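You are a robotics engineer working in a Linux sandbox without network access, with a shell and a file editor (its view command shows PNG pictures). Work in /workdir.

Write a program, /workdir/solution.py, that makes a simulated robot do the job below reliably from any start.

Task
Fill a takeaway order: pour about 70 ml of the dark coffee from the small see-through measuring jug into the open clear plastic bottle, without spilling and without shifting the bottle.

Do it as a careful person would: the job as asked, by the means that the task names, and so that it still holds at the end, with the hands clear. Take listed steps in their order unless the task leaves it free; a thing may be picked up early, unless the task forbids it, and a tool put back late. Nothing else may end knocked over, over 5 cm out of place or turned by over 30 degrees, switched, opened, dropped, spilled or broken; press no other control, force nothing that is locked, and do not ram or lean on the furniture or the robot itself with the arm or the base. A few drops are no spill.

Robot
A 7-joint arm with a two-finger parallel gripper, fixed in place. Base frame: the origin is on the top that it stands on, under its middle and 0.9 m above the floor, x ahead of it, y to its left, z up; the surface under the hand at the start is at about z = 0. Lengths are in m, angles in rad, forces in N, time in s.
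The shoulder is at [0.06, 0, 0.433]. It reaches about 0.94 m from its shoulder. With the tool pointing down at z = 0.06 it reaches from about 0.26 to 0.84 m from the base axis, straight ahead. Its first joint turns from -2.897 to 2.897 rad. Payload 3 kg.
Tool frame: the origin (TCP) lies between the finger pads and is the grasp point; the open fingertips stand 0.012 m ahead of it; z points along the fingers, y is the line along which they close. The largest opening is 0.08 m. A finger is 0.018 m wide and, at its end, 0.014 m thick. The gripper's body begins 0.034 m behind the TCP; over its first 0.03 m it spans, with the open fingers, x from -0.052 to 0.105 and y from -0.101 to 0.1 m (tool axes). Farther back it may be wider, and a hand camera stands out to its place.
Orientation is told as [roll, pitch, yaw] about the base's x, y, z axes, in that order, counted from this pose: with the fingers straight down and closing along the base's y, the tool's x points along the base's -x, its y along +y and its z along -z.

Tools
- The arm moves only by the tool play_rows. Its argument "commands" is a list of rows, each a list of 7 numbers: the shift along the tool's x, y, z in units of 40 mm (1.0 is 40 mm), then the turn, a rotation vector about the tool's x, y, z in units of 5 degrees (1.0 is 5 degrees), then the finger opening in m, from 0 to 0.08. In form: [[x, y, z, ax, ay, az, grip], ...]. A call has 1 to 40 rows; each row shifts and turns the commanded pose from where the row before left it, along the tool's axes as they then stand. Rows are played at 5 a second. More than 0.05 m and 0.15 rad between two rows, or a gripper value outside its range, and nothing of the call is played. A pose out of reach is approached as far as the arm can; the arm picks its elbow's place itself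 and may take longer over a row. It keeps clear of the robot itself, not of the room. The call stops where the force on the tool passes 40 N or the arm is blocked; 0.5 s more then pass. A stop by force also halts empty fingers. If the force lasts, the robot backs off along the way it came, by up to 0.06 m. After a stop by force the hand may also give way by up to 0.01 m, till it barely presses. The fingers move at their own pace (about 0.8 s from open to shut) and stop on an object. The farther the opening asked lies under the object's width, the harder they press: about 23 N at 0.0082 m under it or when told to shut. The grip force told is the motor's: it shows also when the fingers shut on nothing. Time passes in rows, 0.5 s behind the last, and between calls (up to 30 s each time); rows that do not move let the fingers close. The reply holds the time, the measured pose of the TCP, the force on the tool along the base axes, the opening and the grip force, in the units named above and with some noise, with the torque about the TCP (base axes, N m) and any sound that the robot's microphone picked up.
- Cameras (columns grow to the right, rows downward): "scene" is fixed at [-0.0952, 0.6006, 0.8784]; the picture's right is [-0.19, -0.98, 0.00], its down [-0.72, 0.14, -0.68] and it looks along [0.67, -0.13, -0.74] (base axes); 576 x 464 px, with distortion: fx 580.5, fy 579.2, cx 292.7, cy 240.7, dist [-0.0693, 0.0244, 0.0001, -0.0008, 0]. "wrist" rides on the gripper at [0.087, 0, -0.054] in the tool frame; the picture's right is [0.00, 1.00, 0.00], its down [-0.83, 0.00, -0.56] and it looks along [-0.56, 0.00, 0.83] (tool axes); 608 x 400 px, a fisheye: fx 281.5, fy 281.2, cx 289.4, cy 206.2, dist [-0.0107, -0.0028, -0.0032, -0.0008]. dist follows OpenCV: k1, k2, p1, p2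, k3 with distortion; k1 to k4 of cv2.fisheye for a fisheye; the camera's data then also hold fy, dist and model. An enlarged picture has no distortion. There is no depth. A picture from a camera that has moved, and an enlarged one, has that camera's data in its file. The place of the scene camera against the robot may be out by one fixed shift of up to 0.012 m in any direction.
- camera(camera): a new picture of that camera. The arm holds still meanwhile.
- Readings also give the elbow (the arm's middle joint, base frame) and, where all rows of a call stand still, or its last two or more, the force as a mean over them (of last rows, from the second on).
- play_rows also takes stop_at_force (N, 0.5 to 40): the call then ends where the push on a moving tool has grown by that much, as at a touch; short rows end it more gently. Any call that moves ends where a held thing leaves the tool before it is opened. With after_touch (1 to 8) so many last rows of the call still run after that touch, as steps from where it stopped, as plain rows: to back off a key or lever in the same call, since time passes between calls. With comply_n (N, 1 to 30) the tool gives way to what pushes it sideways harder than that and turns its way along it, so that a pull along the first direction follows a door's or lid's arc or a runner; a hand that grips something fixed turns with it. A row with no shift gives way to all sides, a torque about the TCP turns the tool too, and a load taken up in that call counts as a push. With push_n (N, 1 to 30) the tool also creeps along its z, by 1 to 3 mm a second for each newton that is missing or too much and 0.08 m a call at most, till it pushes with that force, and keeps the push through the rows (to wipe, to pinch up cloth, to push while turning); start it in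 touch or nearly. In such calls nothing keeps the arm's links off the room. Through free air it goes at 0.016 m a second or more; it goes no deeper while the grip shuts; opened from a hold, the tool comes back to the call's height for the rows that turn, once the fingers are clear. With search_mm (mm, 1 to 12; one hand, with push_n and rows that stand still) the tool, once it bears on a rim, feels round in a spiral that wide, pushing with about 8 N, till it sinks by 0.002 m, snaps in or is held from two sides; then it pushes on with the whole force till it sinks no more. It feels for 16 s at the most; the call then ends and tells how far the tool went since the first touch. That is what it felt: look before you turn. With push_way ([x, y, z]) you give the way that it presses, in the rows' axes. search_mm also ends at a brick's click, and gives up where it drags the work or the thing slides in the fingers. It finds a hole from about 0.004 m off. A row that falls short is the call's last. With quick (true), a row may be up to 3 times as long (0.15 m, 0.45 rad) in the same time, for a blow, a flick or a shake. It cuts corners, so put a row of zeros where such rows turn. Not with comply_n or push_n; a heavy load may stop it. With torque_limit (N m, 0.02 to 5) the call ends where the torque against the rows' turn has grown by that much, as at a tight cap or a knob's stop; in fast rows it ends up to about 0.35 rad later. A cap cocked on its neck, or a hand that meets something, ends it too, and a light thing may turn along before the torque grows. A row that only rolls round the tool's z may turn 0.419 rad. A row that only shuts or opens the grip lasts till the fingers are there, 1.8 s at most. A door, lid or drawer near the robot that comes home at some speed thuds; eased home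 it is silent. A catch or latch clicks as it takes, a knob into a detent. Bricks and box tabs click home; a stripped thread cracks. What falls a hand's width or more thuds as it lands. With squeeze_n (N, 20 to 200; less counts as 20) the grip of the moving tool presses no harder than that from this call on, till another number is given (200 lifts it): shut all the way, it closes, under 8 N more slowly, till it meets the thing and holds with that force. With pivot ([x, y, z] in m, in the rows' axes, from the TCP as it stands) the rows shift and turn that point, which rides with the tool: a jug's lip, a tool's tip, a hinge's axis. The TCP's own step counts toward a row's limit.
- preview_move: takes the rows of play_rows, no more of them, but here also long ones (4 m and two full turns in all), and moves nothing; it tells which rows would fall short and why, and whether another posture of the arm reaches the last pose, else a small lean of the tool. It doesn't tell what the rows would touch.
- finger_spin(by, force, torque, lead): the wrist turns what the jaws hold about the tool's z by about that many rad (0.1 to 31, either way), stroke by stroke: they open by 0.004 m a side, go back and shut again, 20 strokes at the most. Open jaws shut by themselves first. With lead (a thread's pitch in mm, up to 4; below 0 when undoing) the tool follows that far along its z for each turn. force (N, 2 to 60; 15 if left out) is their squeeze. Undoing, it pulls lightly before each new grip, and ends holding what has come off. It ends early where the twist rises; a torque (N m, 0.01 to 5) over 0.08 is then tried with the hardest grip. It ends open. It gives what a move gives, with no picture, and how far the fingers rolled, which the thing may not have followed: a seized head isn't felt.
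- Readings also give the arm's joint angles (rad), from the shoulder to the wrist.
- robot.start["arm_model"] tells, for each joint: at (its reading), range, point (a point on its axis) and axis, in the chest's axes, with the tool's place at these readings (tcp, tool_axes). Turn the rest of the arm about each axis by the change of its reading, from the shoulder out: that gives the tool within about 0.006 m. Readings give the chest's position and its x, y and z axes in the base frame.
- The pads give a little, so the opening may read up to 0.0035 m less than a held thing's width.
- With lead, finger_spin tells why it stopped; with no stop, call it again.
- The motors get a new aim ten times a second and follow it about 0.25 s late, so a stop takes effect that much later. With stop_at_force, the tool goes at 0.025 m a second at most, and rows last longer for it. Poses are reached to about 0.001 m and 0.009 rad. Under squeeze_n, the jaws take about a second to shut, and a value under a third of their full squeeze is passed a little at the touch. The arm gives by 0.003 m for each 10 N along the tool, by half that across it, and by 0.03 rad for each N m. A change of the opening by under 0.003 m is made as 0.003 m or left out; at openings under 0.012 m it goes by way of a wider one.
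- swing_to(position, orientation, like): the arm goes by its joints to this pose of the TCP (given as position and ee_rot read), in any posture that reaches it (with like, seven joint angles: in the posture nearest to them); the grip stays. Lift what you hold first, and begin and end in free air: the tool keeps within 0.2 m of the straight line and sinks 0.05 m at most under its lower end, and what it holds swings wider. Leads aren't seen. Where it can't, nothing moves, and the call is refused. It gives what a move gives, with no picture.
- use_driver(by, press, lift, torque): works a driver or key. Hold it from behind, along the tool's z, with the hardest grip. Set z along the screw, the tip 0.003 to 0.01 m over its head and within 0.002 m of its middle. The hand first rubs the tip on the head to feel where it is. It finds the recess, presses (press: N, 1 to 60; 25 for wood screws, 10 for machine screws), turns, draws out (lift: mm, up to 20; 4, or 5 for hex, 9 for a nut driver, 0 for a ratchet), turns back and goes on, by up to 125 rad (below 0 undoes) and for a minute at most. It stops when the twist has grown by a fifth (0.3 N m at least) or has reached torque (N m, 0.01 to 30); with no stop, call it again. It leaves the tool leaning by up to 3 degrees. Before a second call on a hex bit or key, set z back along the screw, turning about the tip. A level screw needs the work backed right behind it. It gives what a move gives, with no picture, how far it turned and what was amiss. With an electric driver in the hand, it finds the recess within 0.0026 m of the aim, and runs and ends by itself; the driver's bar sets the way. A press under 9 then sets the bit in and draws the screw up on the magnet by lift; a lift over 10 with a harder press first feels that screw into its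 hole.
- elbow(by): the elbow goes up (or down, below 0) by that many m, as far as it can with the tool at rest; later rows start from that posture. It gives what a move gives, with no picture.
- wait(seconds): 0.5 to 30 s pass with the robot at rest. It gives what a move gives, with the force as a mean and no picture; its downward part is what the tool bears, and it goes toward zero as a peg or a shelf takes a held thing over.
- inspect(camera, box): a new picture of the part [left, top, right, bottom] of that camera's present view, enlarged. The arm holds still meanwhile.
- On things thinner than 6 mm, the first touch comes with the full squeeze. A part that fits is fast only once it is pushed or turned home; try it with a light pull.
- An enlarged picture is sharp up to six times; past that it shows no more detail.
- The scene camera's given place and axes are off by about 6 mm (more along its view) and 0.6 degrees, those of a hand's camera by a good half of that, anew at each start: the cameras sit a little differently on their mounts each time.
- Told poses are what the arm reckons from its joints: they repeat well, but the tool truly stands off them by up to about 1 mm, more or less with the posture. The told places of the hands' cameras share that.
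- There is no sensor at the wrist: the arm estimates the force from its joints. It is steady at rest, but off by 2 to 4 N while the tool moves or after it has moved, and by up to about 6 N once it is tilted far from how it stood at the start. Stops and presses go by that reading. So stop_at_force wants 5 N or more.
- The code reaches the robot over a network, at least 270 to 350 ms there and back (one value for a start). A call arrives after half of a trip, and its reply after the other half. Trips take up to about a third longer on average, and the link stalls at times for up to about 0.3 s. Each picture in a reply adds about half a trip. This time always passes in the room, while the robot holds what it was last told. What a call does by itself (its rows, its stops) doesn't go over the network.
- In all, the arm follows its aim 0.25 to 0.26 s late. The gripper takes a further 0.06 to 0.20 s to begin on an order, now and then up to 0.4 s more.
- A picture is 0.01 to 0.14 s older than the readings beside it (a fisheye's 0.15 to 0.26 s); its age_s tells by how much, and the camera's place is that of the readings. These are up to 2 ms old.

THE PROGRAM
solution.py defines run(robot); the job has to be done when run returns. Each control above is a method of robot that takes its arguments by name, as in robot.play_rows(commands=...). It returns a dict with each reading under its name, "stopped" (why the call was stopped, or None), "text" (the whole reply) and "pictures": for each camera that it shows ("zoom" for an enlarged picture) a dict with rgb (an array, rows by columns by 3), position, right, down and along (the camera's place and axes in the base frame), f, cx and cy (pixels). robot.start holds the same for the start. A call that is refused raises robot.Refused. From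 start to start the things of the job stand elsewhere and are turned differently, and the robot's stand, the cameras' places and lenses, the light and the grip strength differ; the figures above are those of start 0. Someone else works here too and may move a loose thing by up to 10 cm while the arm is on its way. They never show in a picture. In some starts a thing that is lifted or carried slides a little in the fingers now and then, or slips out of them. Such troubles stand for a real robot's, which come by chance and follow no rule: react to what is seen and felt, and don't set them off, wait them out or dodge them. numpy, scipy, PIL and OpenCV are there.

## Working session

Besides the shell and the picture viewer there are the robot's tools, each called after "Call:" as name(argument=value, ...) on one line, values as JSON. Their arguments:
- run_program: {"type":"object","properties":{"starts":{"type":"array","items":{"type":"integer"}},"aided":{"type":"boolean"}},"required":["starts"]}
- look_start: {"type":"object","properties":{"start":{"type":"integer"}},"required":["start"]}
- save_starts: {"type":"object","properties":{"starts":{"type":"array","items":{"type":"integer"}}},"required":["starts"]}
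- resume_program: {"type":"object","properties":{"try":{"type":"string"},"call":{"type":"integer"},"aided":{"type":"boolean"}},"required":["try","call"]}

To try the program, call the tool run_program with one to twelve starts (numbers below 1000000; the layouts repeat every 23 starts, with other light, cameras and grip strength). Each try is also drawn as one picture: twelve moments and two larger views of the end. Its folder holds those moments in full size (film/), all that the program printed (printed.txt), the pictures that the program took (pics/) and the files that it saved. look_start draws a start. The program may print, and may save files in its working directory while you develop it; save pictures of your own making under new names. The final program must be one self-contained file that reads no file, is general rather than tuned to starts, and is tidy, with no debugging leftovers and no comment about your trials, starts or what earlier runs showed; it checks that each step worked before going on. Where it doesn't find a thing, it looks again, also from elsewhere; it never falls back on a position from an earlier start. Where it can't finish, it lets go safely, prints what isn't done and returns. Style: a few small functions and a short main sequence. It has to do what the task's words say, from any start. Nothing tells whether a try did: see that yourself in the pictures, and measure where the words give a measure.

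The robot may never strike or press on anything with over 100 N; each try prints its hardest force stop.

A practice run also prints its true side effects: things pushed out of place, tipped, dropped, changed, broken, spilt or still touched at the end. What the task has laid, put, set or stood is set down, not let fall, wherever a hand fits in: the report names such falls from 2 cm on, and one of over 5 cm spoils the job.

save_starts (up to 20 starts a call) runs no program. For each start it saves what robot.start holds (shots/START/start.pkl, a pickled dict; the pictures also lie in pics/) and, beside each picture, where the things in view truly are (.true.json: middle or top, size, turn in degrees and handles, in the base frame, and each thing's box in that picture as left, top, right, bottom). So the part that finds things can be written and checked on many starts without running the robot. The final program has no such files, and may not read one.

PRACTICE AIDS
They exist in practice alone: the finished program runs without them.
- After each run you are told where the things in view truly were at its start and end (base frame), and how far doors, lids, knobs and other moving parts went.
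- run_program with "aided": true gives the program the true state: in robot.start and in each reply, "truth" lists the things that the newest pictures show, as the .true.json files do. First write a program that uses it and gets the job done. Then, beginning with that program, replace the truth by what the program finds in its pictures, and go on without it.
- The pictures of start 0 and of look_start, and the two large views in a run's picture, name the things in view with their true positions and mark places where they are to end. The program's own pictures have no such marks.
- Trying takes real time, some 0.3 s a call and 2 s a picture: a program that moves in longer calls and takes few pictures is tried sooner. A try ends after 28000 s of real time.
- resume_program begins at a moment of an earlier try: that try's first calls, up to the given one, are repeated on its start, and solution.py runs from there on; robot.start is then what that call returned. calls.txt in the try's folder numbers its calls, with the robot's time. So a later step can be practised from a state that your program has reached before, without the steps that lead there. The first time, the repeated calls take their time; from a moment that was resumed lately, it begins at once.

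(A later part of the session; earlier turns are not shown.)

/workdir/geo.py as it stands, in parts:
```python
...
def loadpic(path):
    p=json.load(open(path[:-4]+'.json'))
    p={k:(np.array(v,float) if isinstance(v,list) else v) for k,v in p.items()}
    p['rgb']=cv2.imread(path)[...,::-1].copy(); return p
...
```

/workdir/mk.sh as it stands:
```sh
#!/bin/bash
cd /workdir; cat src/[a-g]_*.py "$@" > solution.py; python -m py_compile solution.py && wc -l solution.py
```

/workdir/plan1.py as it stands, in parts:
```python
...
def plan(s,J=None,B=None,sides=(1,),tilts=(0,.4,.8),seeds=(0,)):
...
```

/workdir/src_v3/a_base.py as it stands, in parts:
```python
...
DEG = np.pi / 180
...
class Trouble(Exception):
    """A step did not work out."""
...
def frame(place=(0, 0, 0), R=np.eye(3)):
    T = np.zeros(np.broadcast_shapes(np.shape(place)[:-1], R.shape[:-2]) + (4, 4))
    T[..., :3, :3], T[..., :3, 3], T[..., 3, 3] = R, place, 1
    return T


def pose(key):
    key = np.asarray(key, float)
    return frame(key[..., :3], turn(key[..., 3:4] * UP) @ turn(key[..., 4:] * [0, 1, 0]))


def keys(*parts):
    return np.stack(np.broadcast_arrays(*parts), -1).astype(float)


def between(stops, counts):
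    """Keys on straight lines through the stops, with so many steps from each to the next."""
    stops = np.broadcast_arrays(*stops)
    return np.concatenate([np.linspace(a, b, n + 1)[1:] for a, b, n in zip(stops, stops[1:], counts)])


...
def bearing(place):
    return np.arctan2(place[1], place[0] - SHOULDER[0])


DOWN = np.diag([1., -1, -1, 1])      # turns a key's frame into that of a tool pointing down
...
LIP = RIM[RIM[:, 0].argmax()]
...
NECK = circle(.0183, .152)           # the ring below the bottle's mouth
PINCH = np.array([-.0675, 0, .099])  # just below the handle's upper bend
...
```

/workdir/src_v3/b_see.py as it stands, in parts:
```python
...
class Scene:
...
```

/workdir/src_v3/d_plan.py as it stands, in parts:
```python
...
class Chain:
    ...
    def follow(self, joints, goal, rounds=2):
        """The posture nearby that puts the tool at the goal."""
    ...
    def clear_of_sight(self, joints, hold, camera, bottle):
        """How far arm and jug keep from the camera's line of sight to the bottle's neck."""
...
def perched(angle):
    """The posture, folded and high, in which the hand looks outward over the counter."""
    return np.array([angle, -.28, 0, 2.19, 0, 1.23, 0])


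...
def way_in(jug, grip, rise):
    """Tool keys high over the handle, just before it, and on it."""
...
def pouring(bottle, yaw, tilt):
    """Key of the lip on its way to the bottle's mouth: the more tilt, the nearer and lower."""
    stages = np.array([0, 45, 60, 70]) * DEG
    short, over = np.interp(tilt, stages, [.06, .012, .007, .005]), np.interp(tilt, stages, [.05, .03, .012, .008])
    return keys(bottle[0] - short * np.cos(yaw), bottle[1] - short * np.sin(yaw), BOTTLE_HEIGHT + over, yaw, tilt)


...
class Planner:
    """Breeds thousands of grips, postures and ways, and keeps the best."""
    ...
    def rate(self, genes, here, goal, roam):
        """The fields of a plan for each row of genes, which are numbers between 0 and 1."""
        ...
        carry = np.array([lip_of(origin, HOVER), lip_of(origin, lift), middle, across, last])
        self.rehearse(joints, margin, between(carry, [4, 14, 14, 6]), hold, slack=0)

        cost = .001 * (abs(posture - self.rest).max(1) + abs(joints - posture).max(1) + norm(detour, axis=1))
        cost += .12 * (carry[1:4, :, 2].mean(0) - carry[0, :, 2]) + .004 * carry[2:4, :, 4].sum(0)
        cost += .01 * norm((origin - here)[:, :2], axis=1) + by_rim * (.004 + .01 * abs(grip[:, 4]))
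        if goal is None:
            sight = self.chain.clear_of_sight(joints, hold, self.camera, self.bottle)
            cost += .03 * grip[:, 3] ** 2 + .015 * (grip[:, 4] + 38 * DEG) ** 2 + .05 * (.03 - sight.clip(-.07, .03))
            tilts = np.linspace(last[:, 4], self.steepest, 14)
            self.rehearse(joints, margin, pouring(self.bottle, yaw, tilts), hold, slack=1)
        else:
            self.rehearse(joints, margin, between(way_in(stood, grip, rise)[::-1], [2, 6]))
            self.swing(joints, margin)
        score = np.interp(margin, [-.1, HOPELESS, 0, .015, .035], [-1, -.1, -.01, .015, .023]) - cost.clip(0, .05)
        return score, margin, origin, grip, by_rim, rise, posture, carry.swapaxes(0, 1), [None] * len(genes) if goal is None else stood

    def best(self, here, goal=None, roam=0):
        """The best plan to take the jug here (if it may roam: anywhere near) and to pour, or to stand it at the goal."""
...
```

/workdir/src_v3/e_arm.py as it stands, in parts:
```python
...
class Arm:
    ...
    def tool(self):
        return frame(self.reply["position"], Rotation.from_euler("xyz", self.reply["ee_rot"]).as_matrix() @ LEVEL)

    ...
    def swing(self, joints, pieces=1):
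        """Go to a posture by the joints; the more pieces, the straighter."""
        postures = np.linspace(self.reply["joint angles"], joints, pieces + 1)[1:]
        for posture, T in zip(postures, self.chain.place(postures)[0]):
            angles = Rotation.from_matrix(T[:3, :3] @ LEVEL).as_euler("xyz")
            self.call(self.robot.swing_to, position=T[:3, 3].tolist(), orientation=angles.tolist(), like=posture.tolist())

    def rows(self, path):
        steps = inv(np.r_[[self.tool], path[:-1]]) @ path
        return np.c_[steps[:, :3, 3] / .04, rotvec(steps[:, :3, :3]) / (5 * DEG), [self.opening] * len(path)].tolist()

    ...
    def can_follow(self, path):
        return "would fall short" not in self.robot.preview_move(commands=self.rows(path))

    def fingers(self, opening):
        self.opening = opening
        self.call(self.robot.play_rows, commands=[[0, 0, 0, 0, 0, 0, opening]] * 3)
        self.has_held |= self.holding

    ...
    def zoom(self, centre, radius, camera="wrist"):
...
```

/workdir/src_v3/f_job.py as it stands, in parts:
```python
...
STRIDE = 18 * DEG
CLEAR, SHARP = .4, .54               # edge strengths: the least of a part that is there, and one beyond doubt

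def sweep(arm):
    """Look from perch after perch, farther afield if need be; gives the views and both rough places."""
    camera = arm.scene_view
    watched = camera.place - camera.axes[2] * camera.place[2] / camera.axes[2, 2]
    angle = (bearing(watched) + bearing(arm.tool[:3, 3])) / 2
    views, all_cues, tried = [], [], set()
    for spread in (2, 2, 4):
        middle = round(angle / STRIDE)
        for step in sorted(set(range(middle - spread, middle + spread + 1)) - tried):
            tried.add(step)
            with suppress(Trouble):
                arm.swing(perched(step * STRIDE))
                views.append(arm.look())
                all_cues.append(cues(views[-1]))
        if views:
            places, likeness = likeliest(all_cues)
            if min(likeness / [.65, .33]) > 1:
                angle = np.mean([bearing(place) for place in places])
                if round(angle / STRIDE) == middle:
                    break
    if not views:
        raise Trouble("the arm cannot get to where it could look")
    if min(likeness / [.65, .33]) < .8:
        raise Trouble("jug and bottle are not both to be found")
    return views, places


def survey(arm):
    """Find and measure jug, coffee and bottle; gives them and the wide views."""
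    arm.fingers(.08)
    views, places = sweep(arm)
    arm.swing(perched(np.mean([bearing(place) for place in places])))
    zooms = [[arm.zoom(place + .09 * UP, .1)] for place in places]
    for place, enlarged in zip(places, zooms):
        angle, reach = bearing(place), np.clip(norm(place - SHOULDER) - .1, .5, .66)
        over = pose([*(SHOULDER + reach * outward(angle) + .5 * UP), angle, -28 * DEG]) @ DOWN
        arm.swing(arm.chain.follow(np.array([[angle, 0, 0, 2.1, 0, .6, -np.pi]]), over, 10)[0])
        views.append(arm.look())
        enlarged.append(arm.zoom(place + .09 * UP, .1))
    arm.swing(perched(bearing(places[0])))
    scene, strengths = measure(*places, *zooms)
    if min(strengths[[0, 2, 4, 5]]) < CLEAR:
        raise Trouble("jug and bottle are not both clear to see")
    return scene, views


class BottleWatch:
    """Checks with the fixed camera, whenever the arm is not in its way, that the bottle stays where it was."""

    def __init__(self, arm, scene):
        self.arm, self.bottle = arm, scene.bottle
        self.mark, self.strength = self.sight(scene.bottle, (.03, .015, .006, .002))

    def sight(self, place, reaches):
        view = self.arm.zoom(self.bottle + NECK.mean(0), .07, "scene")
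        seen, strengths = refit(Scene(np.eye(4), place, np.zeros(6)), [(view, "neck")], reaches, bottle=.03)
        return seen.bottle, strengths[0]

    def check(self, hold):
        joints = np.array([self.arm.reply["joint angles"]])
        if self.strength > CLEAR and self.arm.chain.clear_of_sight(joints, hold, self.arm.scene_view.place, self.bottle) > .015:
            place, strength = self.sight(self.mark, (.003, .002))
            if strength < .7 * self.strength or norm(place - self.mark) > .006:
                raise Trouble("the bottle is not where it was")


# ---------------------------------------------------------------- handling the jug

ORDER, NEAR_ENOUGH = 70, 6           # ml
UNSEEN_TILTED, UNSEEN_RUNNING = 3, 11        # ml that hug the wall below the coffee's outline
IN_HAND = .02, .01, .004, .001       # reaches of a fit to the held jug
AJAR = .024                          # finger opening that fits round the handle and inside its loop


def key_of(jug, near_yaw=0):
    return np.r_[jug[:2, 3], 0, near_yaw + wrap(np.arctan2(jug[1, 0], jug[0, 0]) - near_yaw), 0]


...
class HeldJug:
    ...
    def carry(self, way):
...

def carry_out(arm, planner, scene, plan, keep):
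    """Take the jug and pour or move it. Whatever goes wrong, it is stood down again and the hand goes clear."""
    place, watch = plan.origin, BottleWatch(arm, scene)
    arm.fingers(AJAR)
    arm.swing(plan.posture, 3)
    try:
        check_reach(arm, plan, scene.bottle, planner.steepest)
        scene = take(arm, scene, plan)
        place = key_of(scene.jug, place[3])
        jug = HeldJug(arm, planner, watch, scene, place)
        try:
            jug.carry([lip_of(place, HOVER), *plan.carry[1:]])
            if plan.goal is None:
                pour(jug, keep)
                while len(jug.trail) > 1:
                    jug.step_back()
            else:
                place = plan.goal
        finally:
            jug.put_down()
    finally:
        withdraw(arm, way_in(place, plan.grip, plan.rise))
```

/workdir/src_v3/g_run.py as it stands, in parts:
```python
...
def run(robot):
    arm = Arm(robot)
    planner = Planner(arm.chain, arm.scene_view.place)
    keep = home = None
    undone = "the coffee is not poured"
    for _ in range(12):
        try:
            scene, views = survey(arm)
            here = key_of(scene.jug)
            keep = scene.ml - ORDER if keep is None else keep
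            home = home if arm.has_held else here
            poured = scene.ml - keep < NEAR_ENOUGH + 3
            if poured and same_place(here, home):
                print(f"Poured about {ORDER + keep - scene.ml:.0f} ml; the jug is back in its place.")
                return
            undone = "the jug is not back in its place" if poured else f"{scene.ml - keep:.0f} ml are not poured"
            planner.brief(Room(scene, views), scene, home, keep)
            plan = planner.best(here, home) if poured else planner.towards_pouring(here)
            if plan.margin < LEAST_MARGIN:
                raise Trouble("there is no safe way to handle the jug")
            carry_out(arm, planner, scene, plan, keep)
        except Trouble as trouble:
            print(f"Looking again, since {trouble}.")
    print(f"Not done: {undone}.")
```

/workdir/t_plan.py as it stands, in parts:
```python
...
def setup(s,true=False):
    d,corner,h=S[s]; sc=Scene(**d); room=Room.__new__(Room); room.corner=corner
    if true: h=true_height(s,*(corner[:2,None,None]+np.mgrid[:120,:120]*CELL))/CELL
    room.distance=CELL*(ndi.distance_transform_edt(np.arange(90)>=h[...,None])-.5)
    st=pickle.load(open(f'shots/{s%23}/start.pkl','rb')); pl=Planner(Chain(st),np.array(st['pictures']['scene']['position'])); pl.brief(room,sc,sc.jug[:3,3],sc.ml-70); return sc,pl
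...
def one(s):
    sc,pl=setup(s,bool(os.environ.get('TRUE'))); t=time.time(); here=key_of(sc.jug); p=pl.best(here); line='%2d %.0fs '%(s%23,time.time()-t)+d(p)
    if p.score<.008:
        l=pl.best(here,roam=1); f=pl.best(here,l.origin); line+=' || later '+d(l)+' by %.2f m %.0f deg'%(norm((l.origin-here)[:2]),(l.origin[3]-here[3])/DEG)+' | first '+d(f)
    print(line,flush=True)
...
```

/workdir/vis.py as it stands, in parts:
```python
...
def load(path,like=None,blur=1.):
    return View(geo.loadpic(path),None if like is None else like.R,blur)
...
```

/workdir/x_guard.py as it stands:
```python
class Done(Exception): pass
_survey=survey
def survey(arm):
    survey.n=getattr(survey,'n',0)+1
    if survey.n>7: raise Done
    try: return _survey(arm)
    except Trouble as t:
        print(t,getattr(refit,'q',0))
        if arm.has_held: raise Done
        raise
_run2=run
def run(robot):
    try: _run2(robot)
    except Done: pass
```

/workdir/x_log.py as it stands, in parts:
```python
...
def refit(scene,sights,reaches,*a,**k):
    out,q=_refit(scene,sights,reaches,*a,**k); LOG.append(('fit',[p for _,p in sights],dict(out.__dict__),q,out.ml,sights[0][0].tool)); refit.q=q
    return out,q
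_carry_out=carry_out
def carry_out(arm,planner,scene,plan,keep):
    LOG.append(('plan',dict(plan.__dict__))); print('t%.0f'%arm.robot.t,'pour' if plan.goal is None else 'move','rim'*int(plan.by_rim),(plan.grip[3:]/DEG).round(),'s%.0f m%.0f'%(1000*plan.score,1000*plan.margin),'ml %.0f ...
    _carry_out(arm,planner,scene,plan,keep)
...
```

```bash
cd /workdir; python - <<'E'
import re
def sub(f,a,b):
    s=open(f).read(); assert s.count(a)==1,(f,a,s.count(a)); open(f,'w').write(s.replace(a,b))
sub('src/e_arm.py','self.robot.preview_move(commands=self.rows(path))','self.robot.preview_move(commands=self.rows(path))["text"]')
sub('src/f_job.py','''def sweep(arm):''','''def unhook(arm, angle):
    """Free an arm that lies round the far side of the mast: straighten it up and go over the top."""
    for posture in (arm.reply["joint angles"], perched(angle)):
        arm.swing(np.r_[posture[:3], .8, posture[4:]], 3)
    arm.swing(perched(angle), 3)


def sweep(arm):''')
sub('src/f_job.py','''    if not views:
        raise Trouble("the arm cannot get to where it could look")
''','''    if not views:
        unhook(arm, min(angle, 80 * DEG))
        raise Trouble("the arm could not get to where it can look")
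''')
sub('src/f_job.py','''    """Find and measure jug, coffee and bottle; gives them and the wide views."""
    arm.fingers(.08)
    views, places = sweep(arm)
    arm.swing(perched(np.mean([bearing(place) for place in places])))
''','''    """Find and measure jug, coffee and bottle; gives them, the wide views and a watch on the bottle."""
    arm.fingers(.08)
    views, places = sweep(arm)
    middle = np.mean([bearing(place) for place in places])
    watch = BottleWatch(arm, places[1], middle)
    arm.swing(perched(middle))
''')
sub('src/f_job.py','    return scene, views\n','    return scene, views, watch\n')
s=open('src/f_job.py').read()
i=s.index('class BottleWatch'); j=s.index('# ---------------------------------------------------------------- handling')
s=s[:i].rstrip()+'\n\n\n'+s[j:]
new='''class BottleWatch:
    """Checks with the fixed camera, whenever the arm is not in its way, that the bottle stays where it was."""

    def __init__(self, arm, bottle, angle):
        self.arm, self.bottle, self.strength = arm, bottle, 0
        for posture in map(perched, angle + STRIDE * np.array([0, -1, 1, -2, 2, -3])):
            if self.in_sight(posture):
                with suppress(Trouble):
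                    arm.swing(posture)
                    self.mark, self.strength = self.sight(bottle, (.03, .015, .006, .002))
                    break

    def in_sight(self, joints, hold=np.eye(4)):
        return self.arm.chain.clear_of_sight(np.array([joints]), hold, self.arm.scene_view.place, self.bottle) > .015

    def sight(self, place, reaches):
        view = self.arm.zoom(self.bottle + NECK.mean(0), .07, "scene")
        seen, strengths = refit(Scene(np.eye(4), place, np.zeros(6)), [(view, "neck")], reaches, bottle=.03)
        return seen.bottle, strengths[0]

    def check(self, hold):
        if self.strength > CLEAR and self.in_sight(self.arm.reply["joint angles"], hold):
            place, strength = self.sight(self.mark, (.003, .002))
            if strength < .7 * self.strength or norm(place - self.mark) > .006:
                raise Trouble("the bottle is not where it was")


'''
s=s.replace('def survey(arm):',new+'def survey(arm):')
open('src/f_job.py','w').write(s)
sub('src/f_job.py','def carry_out(arm, planner, scene, plan, keep):','def carry_out(arm, planner, watch, scene, plan, keep):')
sub('src/f_job.py','    place, watch = plan.origin, BottleWatch(arm, scene)\n','    place = plan.origin\n')
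sub('src/g_run.py','scene, views = survey(arm)','scene, views, watch = survey(arm)')
sub('src/g_run.py','carry_out(arm, planner, scene, plan, keep)','carry_out(arm, planner, watch, scene, plan, keep)')
s=open('x_log.py').read().replace('carry_out(arm,planner,scene,plan,keep)','carry_out(arm,planner,watch,scene,plan,keep)'); open('x_log.py','w').write(s)
E
cat > t_sight2.py <<'E'
from t_plan import *
cams={}
for f in glob.glob('runs/*_start*/pics/000_scene.json')+glob.glob('shots/*/pics/*scene.json'):
    s=int(f.split('/')[1].split('start')[-1]); cams.setdefault(s%23,set()).add(tuple(np.round(geo.loadpic(f[:-4]+'png')['position'],3)))
done=set()
for s in sorted(S):
    if s%23 in done or (len(sys.argv)>1 and s%23%int(sys.argv[1])!=int(sys.argv[2])): continue
    done.add(s%23); sc,pl=setup(s); here=key_of(sc.jug); line='%2d'%(s%23)
    for cam in sorted(cams[s%23])[:3]:
        pl.camera=np.array(cam); pl.winners=pl.winners[:0]
        p=pl.best(here)
        if p.score<.006: p=pl.best(here,roam=1)
        q=p.posture[None]; hold=pose(p.grip)@DOWN; way=way_in(p.origin,p.grip,p.rise); r=[]
        for T in pose(between(way,[6,2]))@DOWN: q=pl.chain.follow(q,T)
        lips=np.r_[between(p.carry,[4,14,14,6]),pouring(sc.bottle,p.carry[-1,3],np.linspace(p.carry[-1,4],45*DEG,6))]
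        for k,T in enumerate(pose(lips)@frame(-LIP)@hold):
            q=pl.chain.follow(q,T)
            if k in(0,17,31,37,43): r.append(round(100*pl.chain.clear_of_sight(q,hold,pl.camera,sc.bottle)[0]))
        mid=(bearing(sc.bottle)+bearing(here))/2
        k=[pl.chain.clear_of_sight(perched(mid+STRIDE*j)[None],np.eye(4),pl.camera,sc.bottle)[0]>.015 for j in (0,-1,1,-2,2,-3)]
        line+=' | m%.0f %s p%s'%(1000*p.margin,r,k.index(True) if any(k) else None)
    print(line,flush=True)
E
nproc; for k in 0 1 2 3; do OMP_NUM_THREADS=1 timeout 570 python t_sight2.py 4 $k > /tmp/sg$k.txt 2>&1 & done; wait; cat /tmp/sg?.txt | sort -n
```

```text
2
 0 | m24 [9, 9, 7, 2, -2] p0 | m24 [9, 9, 6, 2, -2] p0 | m23 [9, 7, 6, 1, -3] p0
 1 | m24 [3, -2, -2, 2, 1] p0 | m25 [5, 15, 7, 6, 4] p0 | m35 [10, 7, 7, 6, 4] p0
 2 | m30 [20, 12, 7, 5, 4] p0 | m31 [20, 12, 7, 5, 4] p0 | m27 [20, 13, 7, 5, 4] p0
 3 | m35 [11, 8, 7, 6, 4] p0 | m35 [10, 15, 7, 6, 4] p0 | m35 [14, 15, 7, 7, 4] p0
 4 | m35 [19, 13, 6, 3, 0] p0 | m35 [20, 13, 7, 4, -1] p0 | m35 [20, 13, 7, 7, 4] p0
 5 | m35 [23, 20, 7, 7, 1] p0 | m35 [25, 11, 7, 5, 0] p0 | m35 [22, 20, 7, 6, 2] p0
 6 | m14 [9, 7, 5, 2, 0] p0 | m16 [15, 7, 5, 1, 0] p0 | m14 [9, 3, 2, 0, -2] p0
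 7 | m35 [4, 6, 6, 1, -3] p0 | m35 [8, 8, 7, 2, -4] p0 | m35 [10, 17, 6, 2, -4] p0
 8 | m35 [7, 12, 6, 3, -2] p0 | m35 [8, 6, 7, 4, 2] p0 | m35 [4, 12, 7, 3, -5] p0
 9 | m21 [-1, 6, 7, 7, 4] p0 | m28 [3, 12, 7, 6, 4] p0 | m29 [4, 15, 7, 6, 4] p0
10 | m35 [22, 17, 7, 7, 4] p0 | m35 [15, 11, 7, 7, 4] p0 | m35 [19, 13, 7, 6, 3] p0
11 | m29 [28, 18, 7, 7, 4] p0 | m29 [28, 18, 7, 7, 4] p0 | m29 [28, 19, 7, 7, 3] p0
12 | m16 [2, 2, 5, 3, -1] p0 | m16 [1, 6, 7, 4, 2] p0 | m35 [6, 8, 7, 5, 3] p0
13 | m35 [0, -3, -3, 3, 1] p0 | m35 [23, 14, 6, 2, -1] p0 | m35 [19, 10, 4, -1, -2] p0
14 | m32 [15, 12, 6, 1, -2] p0 | m28 [26, 17, 5, 3, 0] p0 | m30 [23, 17, 7, 5, 3] p0
15 | m30 [27, 12, -2, 0, -2] p0 | m32 [27, -2, 1, -1, -2] p0 | m32 [1, 8, 7, 7, 4] p0
16 | m18 [22, 13, 7, 6, 4] p0 | m18 [22, 11, 6, 6, 3] p0 | m18 [21, 12, 4, 7, 2] p0
17 | m35 [8, 13, 7, 6, 4] p0 | m35 [7, 13, 7, 6, 4] p0 | m35 [8, 9, 7, 6, 2] p0
18 | m35 [-1, 2, 3, 4, 2] p0 | m35 [11, 12, 7, 3, -1] p0
19 | m35 [2, -2, -3, 1, 0] p0 | m35 [-3, -1, -3, -2, -3] p0
20 | m35 [14, 10, 5, 2, -2] p0 | m35 [17, 9, 7, 5, 1] p0
21 | m35 [12, 10, 7, 2, -1] p0 | m35 [12, 9, 7, 5, 2] p0
```

```bash
cd /workdir; sed -i 's/+ .05 \* (.03 - sight.clip(-.07, .03))/+ .1 * (.03 - sight.clip(-.04, .03))/' src/d_plan.py; grep -n "sight.clip" src/d_plan.py; sed -i 's/survey.n>7/survey.n>9/' x_guard.py; ./mk.sh x_log.py x_guard.py
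```

```text
204:            cost += .03 * grip[:, 3] ** 2 + .015 * (grip[:, 4] + 38 * DEG) ** 2 + .1 * (.03 - sight.clip(-.04, .03))
1053 solution.py
```

Call:
run_program(starts=[217,229,226], aided=true)

```text
start 217: the program ran to its end; ended at 510 s after 280 calls; force stops 0; side effects: none; picture: runs/032_start217/film.png
truly, at the start (base frame, m): measuring jug middle [0.399, 0.466, 0.061], turned -177.0 degrees; takeaway bottle middle [0.143, 0.691, 0.084], turned 136.0 degrees; butter lump middle [0.547, 0.229, 0.31], turned -90.0 degrees; pastry brush middle [0.587, 0.293, 0.319], turned 12.0 degrees; steel dish middle [0.552, 0.252, 0.3], turned -90.0 degrees; waffle iron lid middle [0.361, 0.232, 0.227], turned to -0.0 degrees (shut 0.0, open 86.0); waffle iron middle [0.392, 0.232, 0.14], turned -90.0 degrees
truly, at the end (base frame, m): measuring jug middle [0.39, 0.487, 0.061], turned 177.0 degrees; takeaway bottle middle [0.143, 0.691, 0.084], turned 136.0 degrees; waffle iron lid middle [0.361, 0.232, 0.227], turned to -0.0 degrees (shut 0.0, open 86.0); pastry brush middle [0.587, 0.293, 0.319], turned 12.0 degrees; butter lump middle [0.547, 0.229, 0.31], turned -90.0 degrees; steel dish middle [0.552, 0.252, 0.3], turned -90.0 degrees; waffle iron middle [0.392, 0.232, 0.14], turned -90.0 degrees
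truly, parts that move: waffle iron lid turns from 0 (shut) to 86 (open) degrees: -0 at the start, -0 to -0 on the way, -0 at the end; waffle heat dial turns from 0 (shut) to 210 (open) degrees: 0 at the start, 0 to 0 on the way, 0 at the end; top counter unit drawer slides from 0 (shut) to 475 (open) mm: 0 at the start, 0 to 0 on the way, 0 at the end
t40 move rim [126.   0.] s14 m28 ml 116
t160 pour  [  0. -35.] s21 m35 ml 116
t332 move rim [126.   6.] s13 m31 ml 47
Looking again, since the jug has slipped in the fingers.
t429 move rim [126.  13.] s14 m35 ml 47
Looking again, since the jug is not where it was.
Poured about 69 ml; the jug is back in its place.

start 229: the program ran to its end; ended at 140 s after 64 calls; force stops 0; side effects: jug tipped; jug is still touched; picture: runs/032_start229/film.png
truly, at the start (base frame, m): measuring jug middle [0.201, 0.541, 0.061], turned 36.0 degrees; takeaway bottle middle [0.594, 0.58, 0.084], turned 95.0 degrees
truly, at the end (base frame, m): measuring jug middle [-0.031, 0.473, 0.451], turned -177.0 degrees; takeaway bottle middle [0.594, 0.58, 0.084], turned 95.0 degrees
truly, parts that move: waffle iron lid turns from 0 (shut) to 86 (open) degrees: -0 at the start, -0 to -0 on the way, -0 at the end; blender speed dial turns from 0 (shut) to 120 (open) degrees: 0 at the start, 0 to 0 on the way, 0 at the end; waffle heat dial turns from 0 (shut) to 210 (open) degrees: 0 at the start, 0 to 0 on the way, 0 at the end; blender hood turns from 0 (shut) to 98 (open) degrees: -0 at the start, -0 to -0 on the way, -0 at the end; frothing disc turns from 0 (shut) to 360 (open) degrees: 0 at the start, 0 to 0 on the way, 0 at the end
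t44 move  [-51. -35.] s21 m35 ml 94
Looking again, since the jug has slipped in the fingers.
jug and bottle are not both to be found [0.48 0.8 ]

start 226: the program ran to its end; ended at 216 s after 112 calls; force stops 0; side effects: none; picture: runs/032_start226/film.png
truly, at the start (base frame, m): measuring jug middle [0.223, 0.565, 0.061], turned 18.0 degrees; takeaway bottle middle [0.527, 0.453, 0.084], turned 5.0 degrees; pastry brush middle [0.587, 0.193, 0.319], turned 12.0 degrees; steel dish middle [0.552, 0.152, 0.3], turned -90.0 degrees; butter lump middle [0.547, 0.129, 0.31], turned -90.0 degrees; waffle iron lid middle [0.361, 0.132, 0.227], turned to -0.0 degrees (shut 0.0, open 86.0); waffle iron middle [0.392, 0.132, 0.14], turned -90.0 degrees
truly, at the end (base frame, m): measuring jug middle [0.222, 0.565, 0.061], turned 18.0 degrees; takeaway bottle middle [0.527, 0.453, 0.084], turned 5.0 degrees
truly, parts that move: waffle iron lid turns from 0 (shut) to 86 (open) degrees: -0 at the start, -0 to -0 on the way, -0 at the end; blender hood turns from 0 (shut) to 98 (open) degrees: -0 at the start, -0 to -0 on the way, -0 at the end; blender speed dial turns from 0 (shut) to 120 (open) degrees: 0 at the start, 0 to 0 on the way, 0 at the end; frothing disc turns from 0 (shut) to 360 (open) degrees: 0 at the start, 0 to 0 on the way, 0 at the end; drive coupling turns from 0 (shut) to 360 (open) degrees: 0 at the start, 0 to 0 on the way, 0 at the end; waffle heat dial turns from 0 (shut) to 210 (open) degrees: 0 at the start, 0 to 0 on the way, 0 at the end
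t42 pour  [ 20. -35.] s11 m35 ml 116
Poured about 70 ml; the jug is back in its place.
```

```bash
cd /workdir; python showlog.py runs/032_start229 70; cat v_n.py
```

```text
     neck q0.60 [594.9 578.9]
PLAN [-50.8 -35. ] goal [ 0.3  0.6  0.  -0.7  0. ] lift 0.02
     #26 play_rows t75.8 p[172. 456. 503.] F[ 0.5 -0.4 -0.7] w0.0241 ff0 
     #27 swing_to t77.3 p[192. 509. 427.] F[-1.3  1.3  0.3] w0.0241 ff0 
     #28 swing_to t78.8 p[225. 547. 336.] F[-1.6  1.   0.8] w0.0241 ff0 
     #29 swing_to t80.3 p[266. 566. 231.] F[-2.6  0.6  0.3] w0.0241 ff0 
     #32 play_rows t83.7 p[267. 566. 120.] F[-1.7  0.5  1.4] w0.0241 ff0 
     #34 play_rows t86.5 p[244. 572.  87.] F[-1.5  1.1  0.6] w0.0241 ff0 
     #35 play_rows t88.2 p[244. 571.  86.] F[-1.5  1.1  1.2] w0.0096 ff42 
     way m35     #37 play_rows t90.6 p[244. 571. 101.] F[-2.2  0.2 -1.1] w0.0096 ff42 

#38 t90.6 tilt 0.0/6.0/4 ml 93.2 q0.48 0.80 [-10.7   0.6   6.3] [ 2.2 -3.   2. ] w9.6 dJ [-2. -2. -3.]     way m35     #39 play_rows t97.1 p[248. 565.  99.] F[-2.4  1.3 -0.3] w0.0096 ff42 
     #40 play_rows t99.0 p[248. 565.  99.] F[-1.9  1.2  0.6] w0.0237 ff0 
     #41 play_rows t101.7 p[265. 566. 120.] F[-1.7  0.3  1.2] w0.0237 ff0 
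     #42 play_rows t104.0 p[265. 566. 231.] F[-2.5  1.3 -1.9] w0.0237 ff0 
     #43 swing_to t105.5 p[242. 541. 335.] F[-1.6  1.1 -1. ] w0.0237 ff0 
     #44 swing_to t107.0 p[227. 497. 425.] F[-0.1  0.6 -1.8] w0.0237 ff0 
     #45 swing_to t108.5 p[220. 442. 503.] F[-0.3  0.  -2. ] w0.0237 ff0 
     #46 play_rows t110.5 p[220. 442. 502.] F[ 0.3 -0.2 -2.6] w0.0799 ff0 
     #47 swing_to t113.1 p[507. 144. 502.] F[-0.4  0.1 -1.7] w0.0799 ff0 
     #49 swing_to t115.8 p[440. 276. 502.] F[-0.6 -0.1 -1.4] w0.0799 ff0 
     #51 swing_to t118.4 p[336. 381. 502.] F[ 0.2  0.6 -1.3] w0.0799 ff0 
     #53 swing_to t121.7 p[206. 446. 503.] F[ 0.4 -0.3 -1.3] w0.0799 ff0 
     #55 swing_to t124.2 p[ 60. 470. 503.] F[-0.2 -0.3 -2.2] w0.0799 ff0 
     #57 swing_to t130.1 p[ 507. -145.  502.] F[-1.9  1.9 -1.8] w0.0799 ff0 
     #59 swing_to t132.8 p[530.   1. 503.] F[-0.4 -0.8 -2.1] w0.0799 ff0 
     #61 swing_to t138.0 p[-86. 447. 503.] F[-0.9  1.1 -2.3] w0.0799 ff0 
from lib import *
d=sys.argv[1]; ns=[int(a) for a in sys.argv[2:]]; ims=[];lab=[]
for o in all_views(d):
    if o['n'] in ns:
        v=vw(o); im=draw(v,o.get('scene'),parts=('neck',) if o.get('parts')==['neck'] else ('rim','handle','coffee','neck'),k=(1.25 if len(ns)<=4 else 1) if v.fisheye else 500/v.image.shape[0]); ims.append(im); lab.append('#%d ml%.0f %s'%(o['n'],o.get('ml',0),np.round(o.get('q',0),2)))
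mont(ims,'viz/a.png',2 if len(ims)<=4 else 3 if len(ims)<=12 else 4,scale=1 if len(ims)<=4 else .85 if len(ims)<=12 else .66,labels=lab)
```

View /workdir/runs/032_start229/film.png

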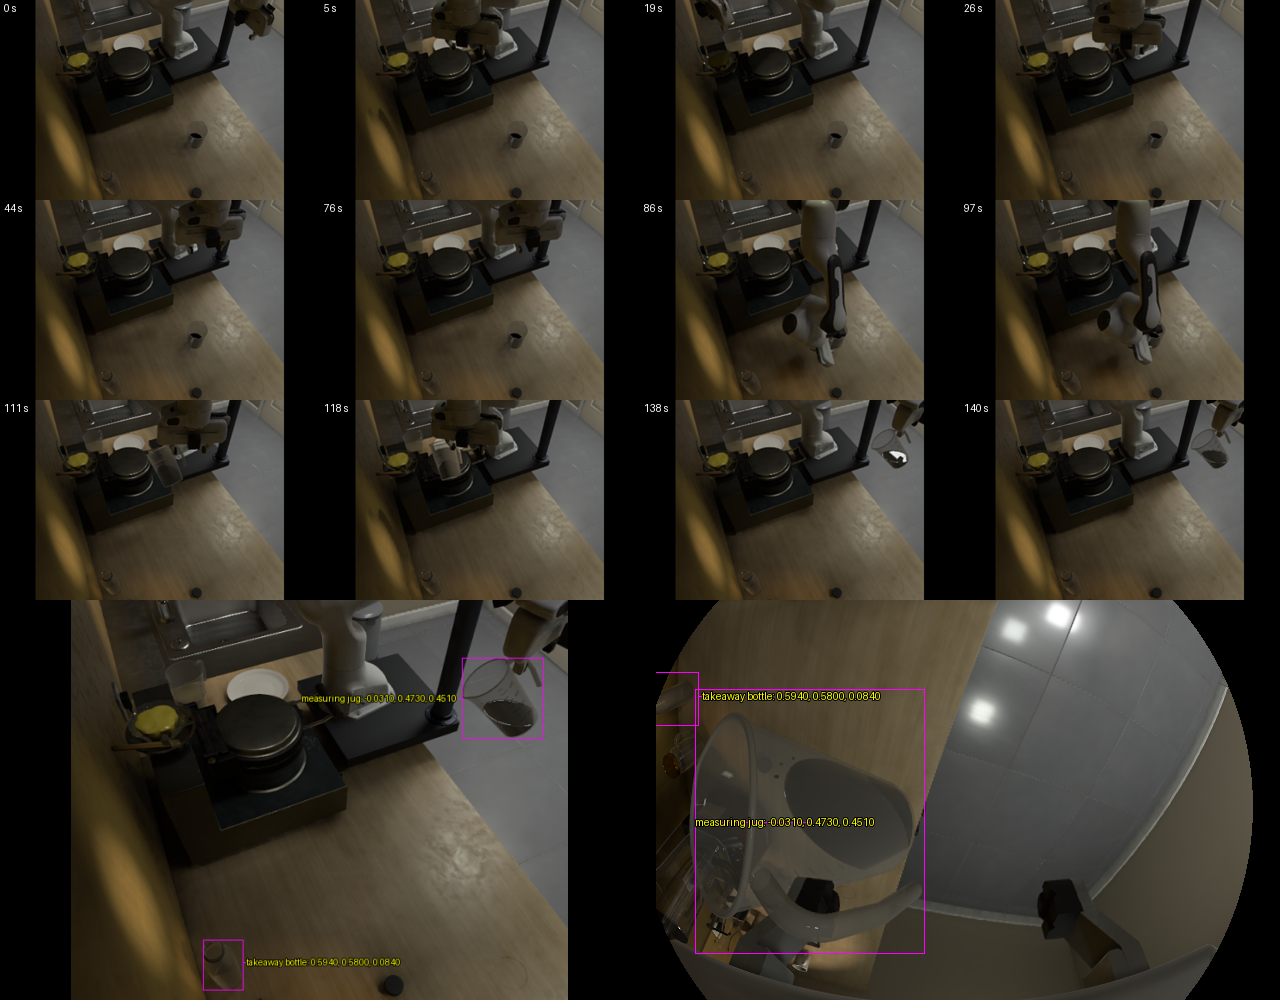

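```bash
cd /workdir; python v_n.py runs/032_start229 33 36 38 48; python - <<'E'
import pickle,numpy as np
L=pickle.load(open('runs/032_start229/log.pkl','rb')); n=0
for e in L:
    if e[0]=='call':
        n+=1
        if 30<=n<=48:
            for t in e[2].get('truth') or []:
                if 'jug' in t['name']: print(n,e[1],{k:v for k,v in t.items() if k not in('box','name','size')})
            if 'ee_rot' in e[2]: print(n,e[2]['position'],e[2]['ee_rot'],e[2].get('sound'),[l for l in e[2]['text'].split('\n') if 'sound' in l or 'hear' in l])
E
```

```text
30 preview_move {'centre': [0.201, 0.541, 0.061], 'yaw': 36.0, 'tilt': 0, 'foot_top_z': [0.0, 0.122], 'handles': [[0.244, 0.572, 0.074]]}
31 inspect {'centre': [0.201, 0.541, 0.061], 'yaw': 36.0, 'tilt': 0, 'foot_top_z': [0.0, 0.122], 'handles': [[0.244, 0.572, 0.074]]}
32 play_rows {'centre': [0.201, 0.541, 0.061], 'yaw': 36.0, 'tilt': 0, 'foot_top_z': [0.0, 0.122], 'handles': [[0.244, 0.572, 0.074]]}
32 [0.2673, 0.5664, 0.1204] [0.005, 0.613, -0.239] None []
33 camera {'centre': [0.201, 0.541, 0.061], 'yaw': 36.0, 'tilt': 0, 'foot_top_z': [0.0, 0.122], 'handles': [[0.244, 0.572, 0.074]]}
34 play_rows {'centre': [0.201, 0.541, 0.061], 'yaw': 36.0, 'tilt': 0, 'foot_top_z': [0.0, 0.122], 'handles': [[0.244, 0.572, 0.074]]}
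34 [0.2435, 0.5717, 0.0866] [0.004, 0.611, -0.25] None []
35 play_rows {'centre': [0.201, 0.54, 0.062], 'yaw': 36.0, 'tilt': 2, 'foot_top_z': [-0.002, 0.126], 'handles': [[0.244, 0.571, 0.073]]}
35 [0.2438, 0.5714, 0.0861] [0.003, 0.604, -0.251] None []
36 camera {'centre': [0.201, 0.54, 0.062], 'yaw': 36.0, 'tilt': 2, 'foot_top_z': [-0.002, 0.126], 'handles': [[0.244, 0.571, 0.073]]}
37 play_rows {'centre': [0.208, 0.538, 0.065], 'yaw': 35.0, 'tilt': 4, 'foot_top_z': [0.0, 0.129], 'handles': [[0.25, 0.569, 0.078]]}
37 [0.2435, 0.5711, 0.101] [0.003, 0.604, -0.251] None []
38 camera {'centre': [0.208, 0.538, 0.065], 'yaw': 35.0, 'tilt': 4, 'foot_top_z': [0.001, 0.13], 'handles': [[0.25, 0.569, 0.079]]}
39 play_rows {'centre': [0.211, 0.535, 0.063], 'yaw': 35.0, 'tilt': 1, 'foot_top_z': [0.001, 0.125], 'handles': [[0.254, 0.565, 0.076]]}
39 [0.2479, 0.5654, 0.0993] [0.061, 0.663, -0.215] None []
40 play_rows {'centre': [0.209, 0.529, 0.061], 'yaw': 33.0, 'tilt': 0, 'foot_top_z': [0.0, 0.123], 'handles': [[0.253, 0.558, 0.075]]}
40 [0.2481, 0.5653, 0.0987] [0.063, 0.663, -0.215] None []
41 play_rows {'centre': [0.238, 0.537, 0.074], 'yaw': 41.0, 'tilt': 20, 'foot_top_z': [-0.006, 0.153], 'handles': [[0.272, 0.566, 0.104]]}
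41 [0.2652, 0.5662, 0.1199] [0.0, 0.614, -0.237] None []
42 play_rows {'centre': [0.239, 0.539, 0.183], 'yaw': 43.0, 'tilt': 23, 'foot_top_z': [0.102, 0.265], 'handles': [[0.272, 0.568, 0.216]]}
42 [0.2649, 0.5663, 0.2308] [0.003, 0.611, -0.229] None []
43 swing_to {'centre': [0.241, 0.517, 0.28], 'yaw': 74.0, 'tilt': 38, 'foot_top_z': [0.194, 0.365], 'handles': [[0.25, 0.549, 0.323]]}
43 [0.2423, 0.5412, 0.3346] [0.194, 0.413, 0.349] None []
44 swing_to {'centre': [0.246, 0.484, 0.37], 'yaw': 111.0, 'tilt': 47, 'foot_top_z': [0.278, 0.462], 'handles': [[0.232, 0.51, 0.416]]}
44 [0.2269, 0.4973, 0.4254] [0.182, 0.175, 0.808] None []
45 swing_to {'centre': [0.254, 0.442, 0.453], 'yaw': 146.0, 'tilt': 49, 'foot_top_z': [0.358, 0.548], 'handles': [[0.221, 0.456, 0.494]]}
45 [0.2195, 0.4417, 0.5026] [0.005, -0.002, 1.225] None []
46 play_rows {'centre': [0.28, 0.431, 0.452], 'yaw': 146.0, 'tilt': 47, 'foot_top_z': [0.358, 0.547], 'handles': [[0.247, 0.445, 0.493]]}
46 [0.2197, 0.4419, 0.5025] [0.002, 0.002, 1.222] None []
47 swing_to {'centre': [0.534, 0.091, 0.452], 'yaw': 93.0, 'tilt': 47, 'foot_top_z': [0.357, 0.546], 'handles': [[0.526, 0.125, 0.493]]}
47 [0.5072, 0.1444, 0.5024] [0.005, -0.002, 0.309] None []
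48 camera {'centre': [0.534, 0.091, 0.452], 'yaw': 93.0, 'tilt': 47, 'foot_top_z': [0.357, 0.547], 'handles': [[0.526, 0.126, 0.493]]}
```

View /workdir/viz/a.png

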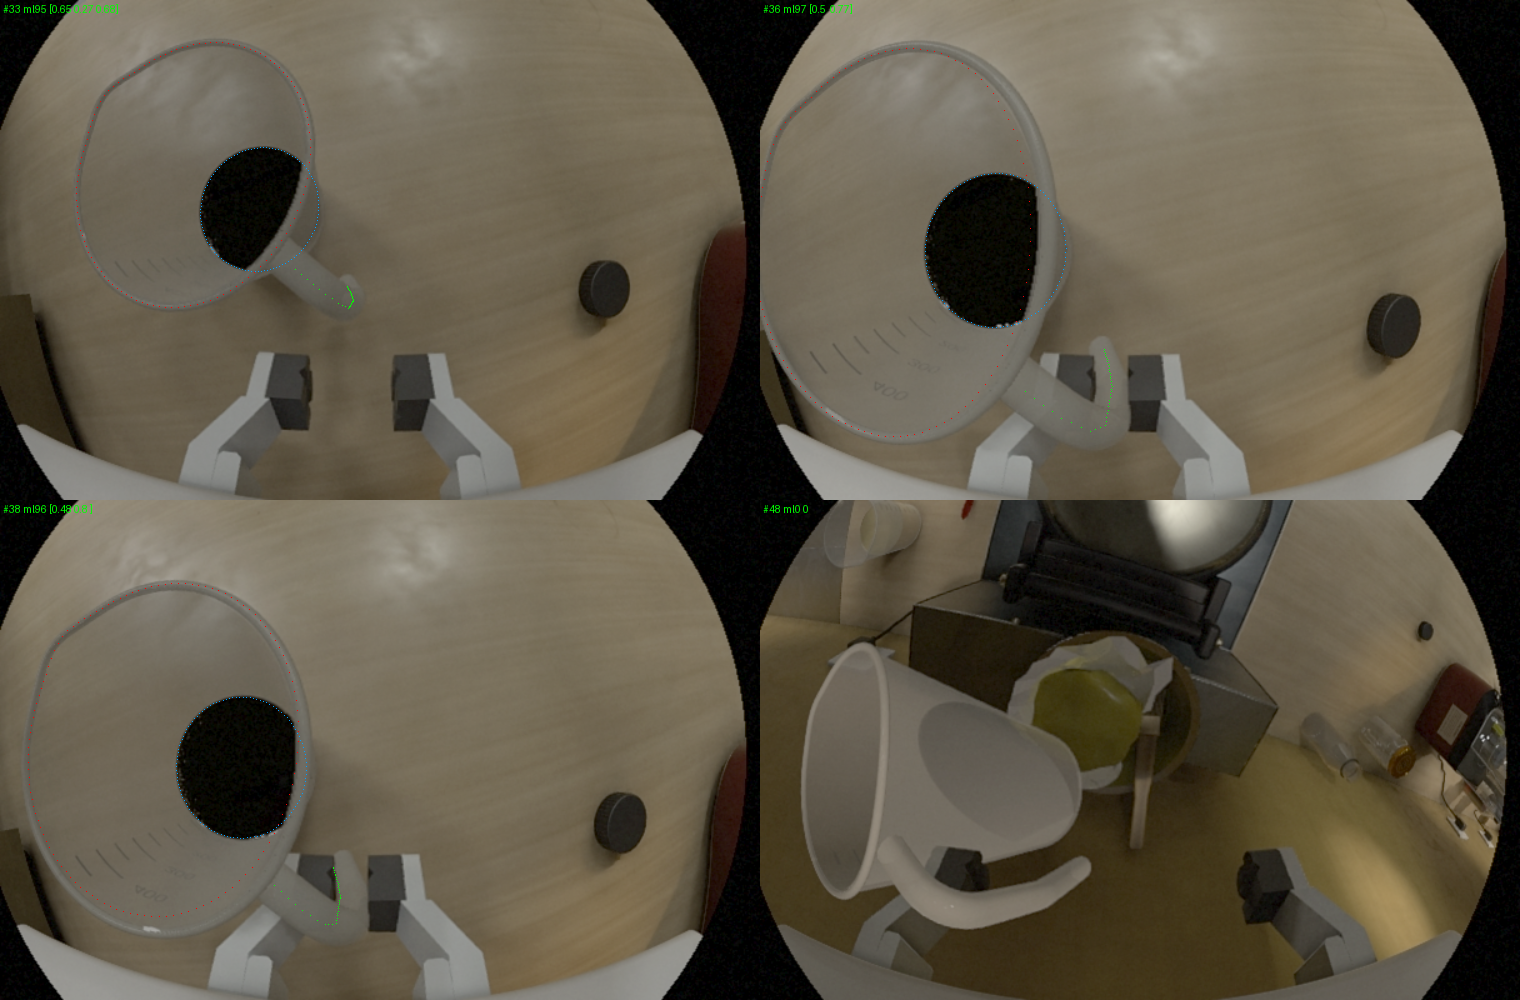

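```bash
cd /workdir; cat > t_noside.py <<'E'
from t_plan import *
import t_plan,lib
def inline(side,lean): return keys(*PINCH,0,-lean)
G=Planner.rate.__globals__; both=G['handle_grip']
done=set()
for s in sorted(S):
    if s%23 in done or s%23%2!=int(sys.argv[1]): continue
    done.add(s%23)
    G['handle_grip']=inline; one(s)
E
for k in 0 1; do OMP_NUM_THREADS=1 timeout 570 python t_noside.py $k > /tmp/ns$k.txt 2>&1 & done; wait; cat /tmp/ns?.txt | sort -n
```

```text
 0 3s P0/38 s-217 m-26 h2 || later P0/70 s14 m35 h2 by 0.05 m 13 deg | first Mrim-159/-22 s13 m35 h2
 1 11s P0/6 s8 m21 h3
 2 12s P0/44 s16 m31 h2
 3 8s P0/0 s-12 m8 h4 || later P0/28 s19 m35 h2 by 0.07 m 178 deg | first Mrim234/2 s14 m35 h2
 4 13s P0/36 s21 m35 h2
 5 11s P0/21 s18 m35 h2
 6 13s P0/57 s-108 m-15 h2 || later P0/58 s-108 m-15 h2 by 0.01 m 3 deg | first M0/52 s21 m35 h2
 7 9s P0/39 s-107 m-15 h2 || later P0/67 s15 m35 h3 by 0.02 m -71 deg | first Mrim224/0 s17 m35 h2
 8 12s P0/13 s14 m34 h4
 9 12s P0/23 s15 m28 h2
10 3s P0/23 s-222 m-26 h2 || later P0/30 s19 m35 h2 by 0.06 m -154 deg | first Mrim230/13 s-16 m4 h2
11 11s P0/8 s14 m29 h2
12 10s P0/24 s9 m16 h2
13 13s P0/52 s19 m35 h2
14 10s P0/69 s2 m15 h4 || later P0/72 s11 m31 h2 by 0.00 m -62 deg | first M0/14 s19 m35 h2
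15 11s P0/10 s13 m33 h2
16 9s P0/2 s9 m18 h2
17 13s P0/29 s20 m35 h2
18 13s P0/8 s-2 m13 h5 || later P0/52 s20 m35 h2 by 0.04 m 128 deg | first Mrim3/0 s16 m35 h2
19 10s P0/51 s9 m30 h3
20 10s P0/18 s-116 m-16 h2 || later P0/72 s10 m24 h2 by 0.06 m -133 deg | first Mrim165/0 s16 m35 h2
21 10s P0/60 s17 m35 h2
22 15s P0/47 s-107 m-15 h2 || later P0/71 s-88 m-11 h2 by 0.04 m 113 deg | first M0/16 s21 m35 h2
```

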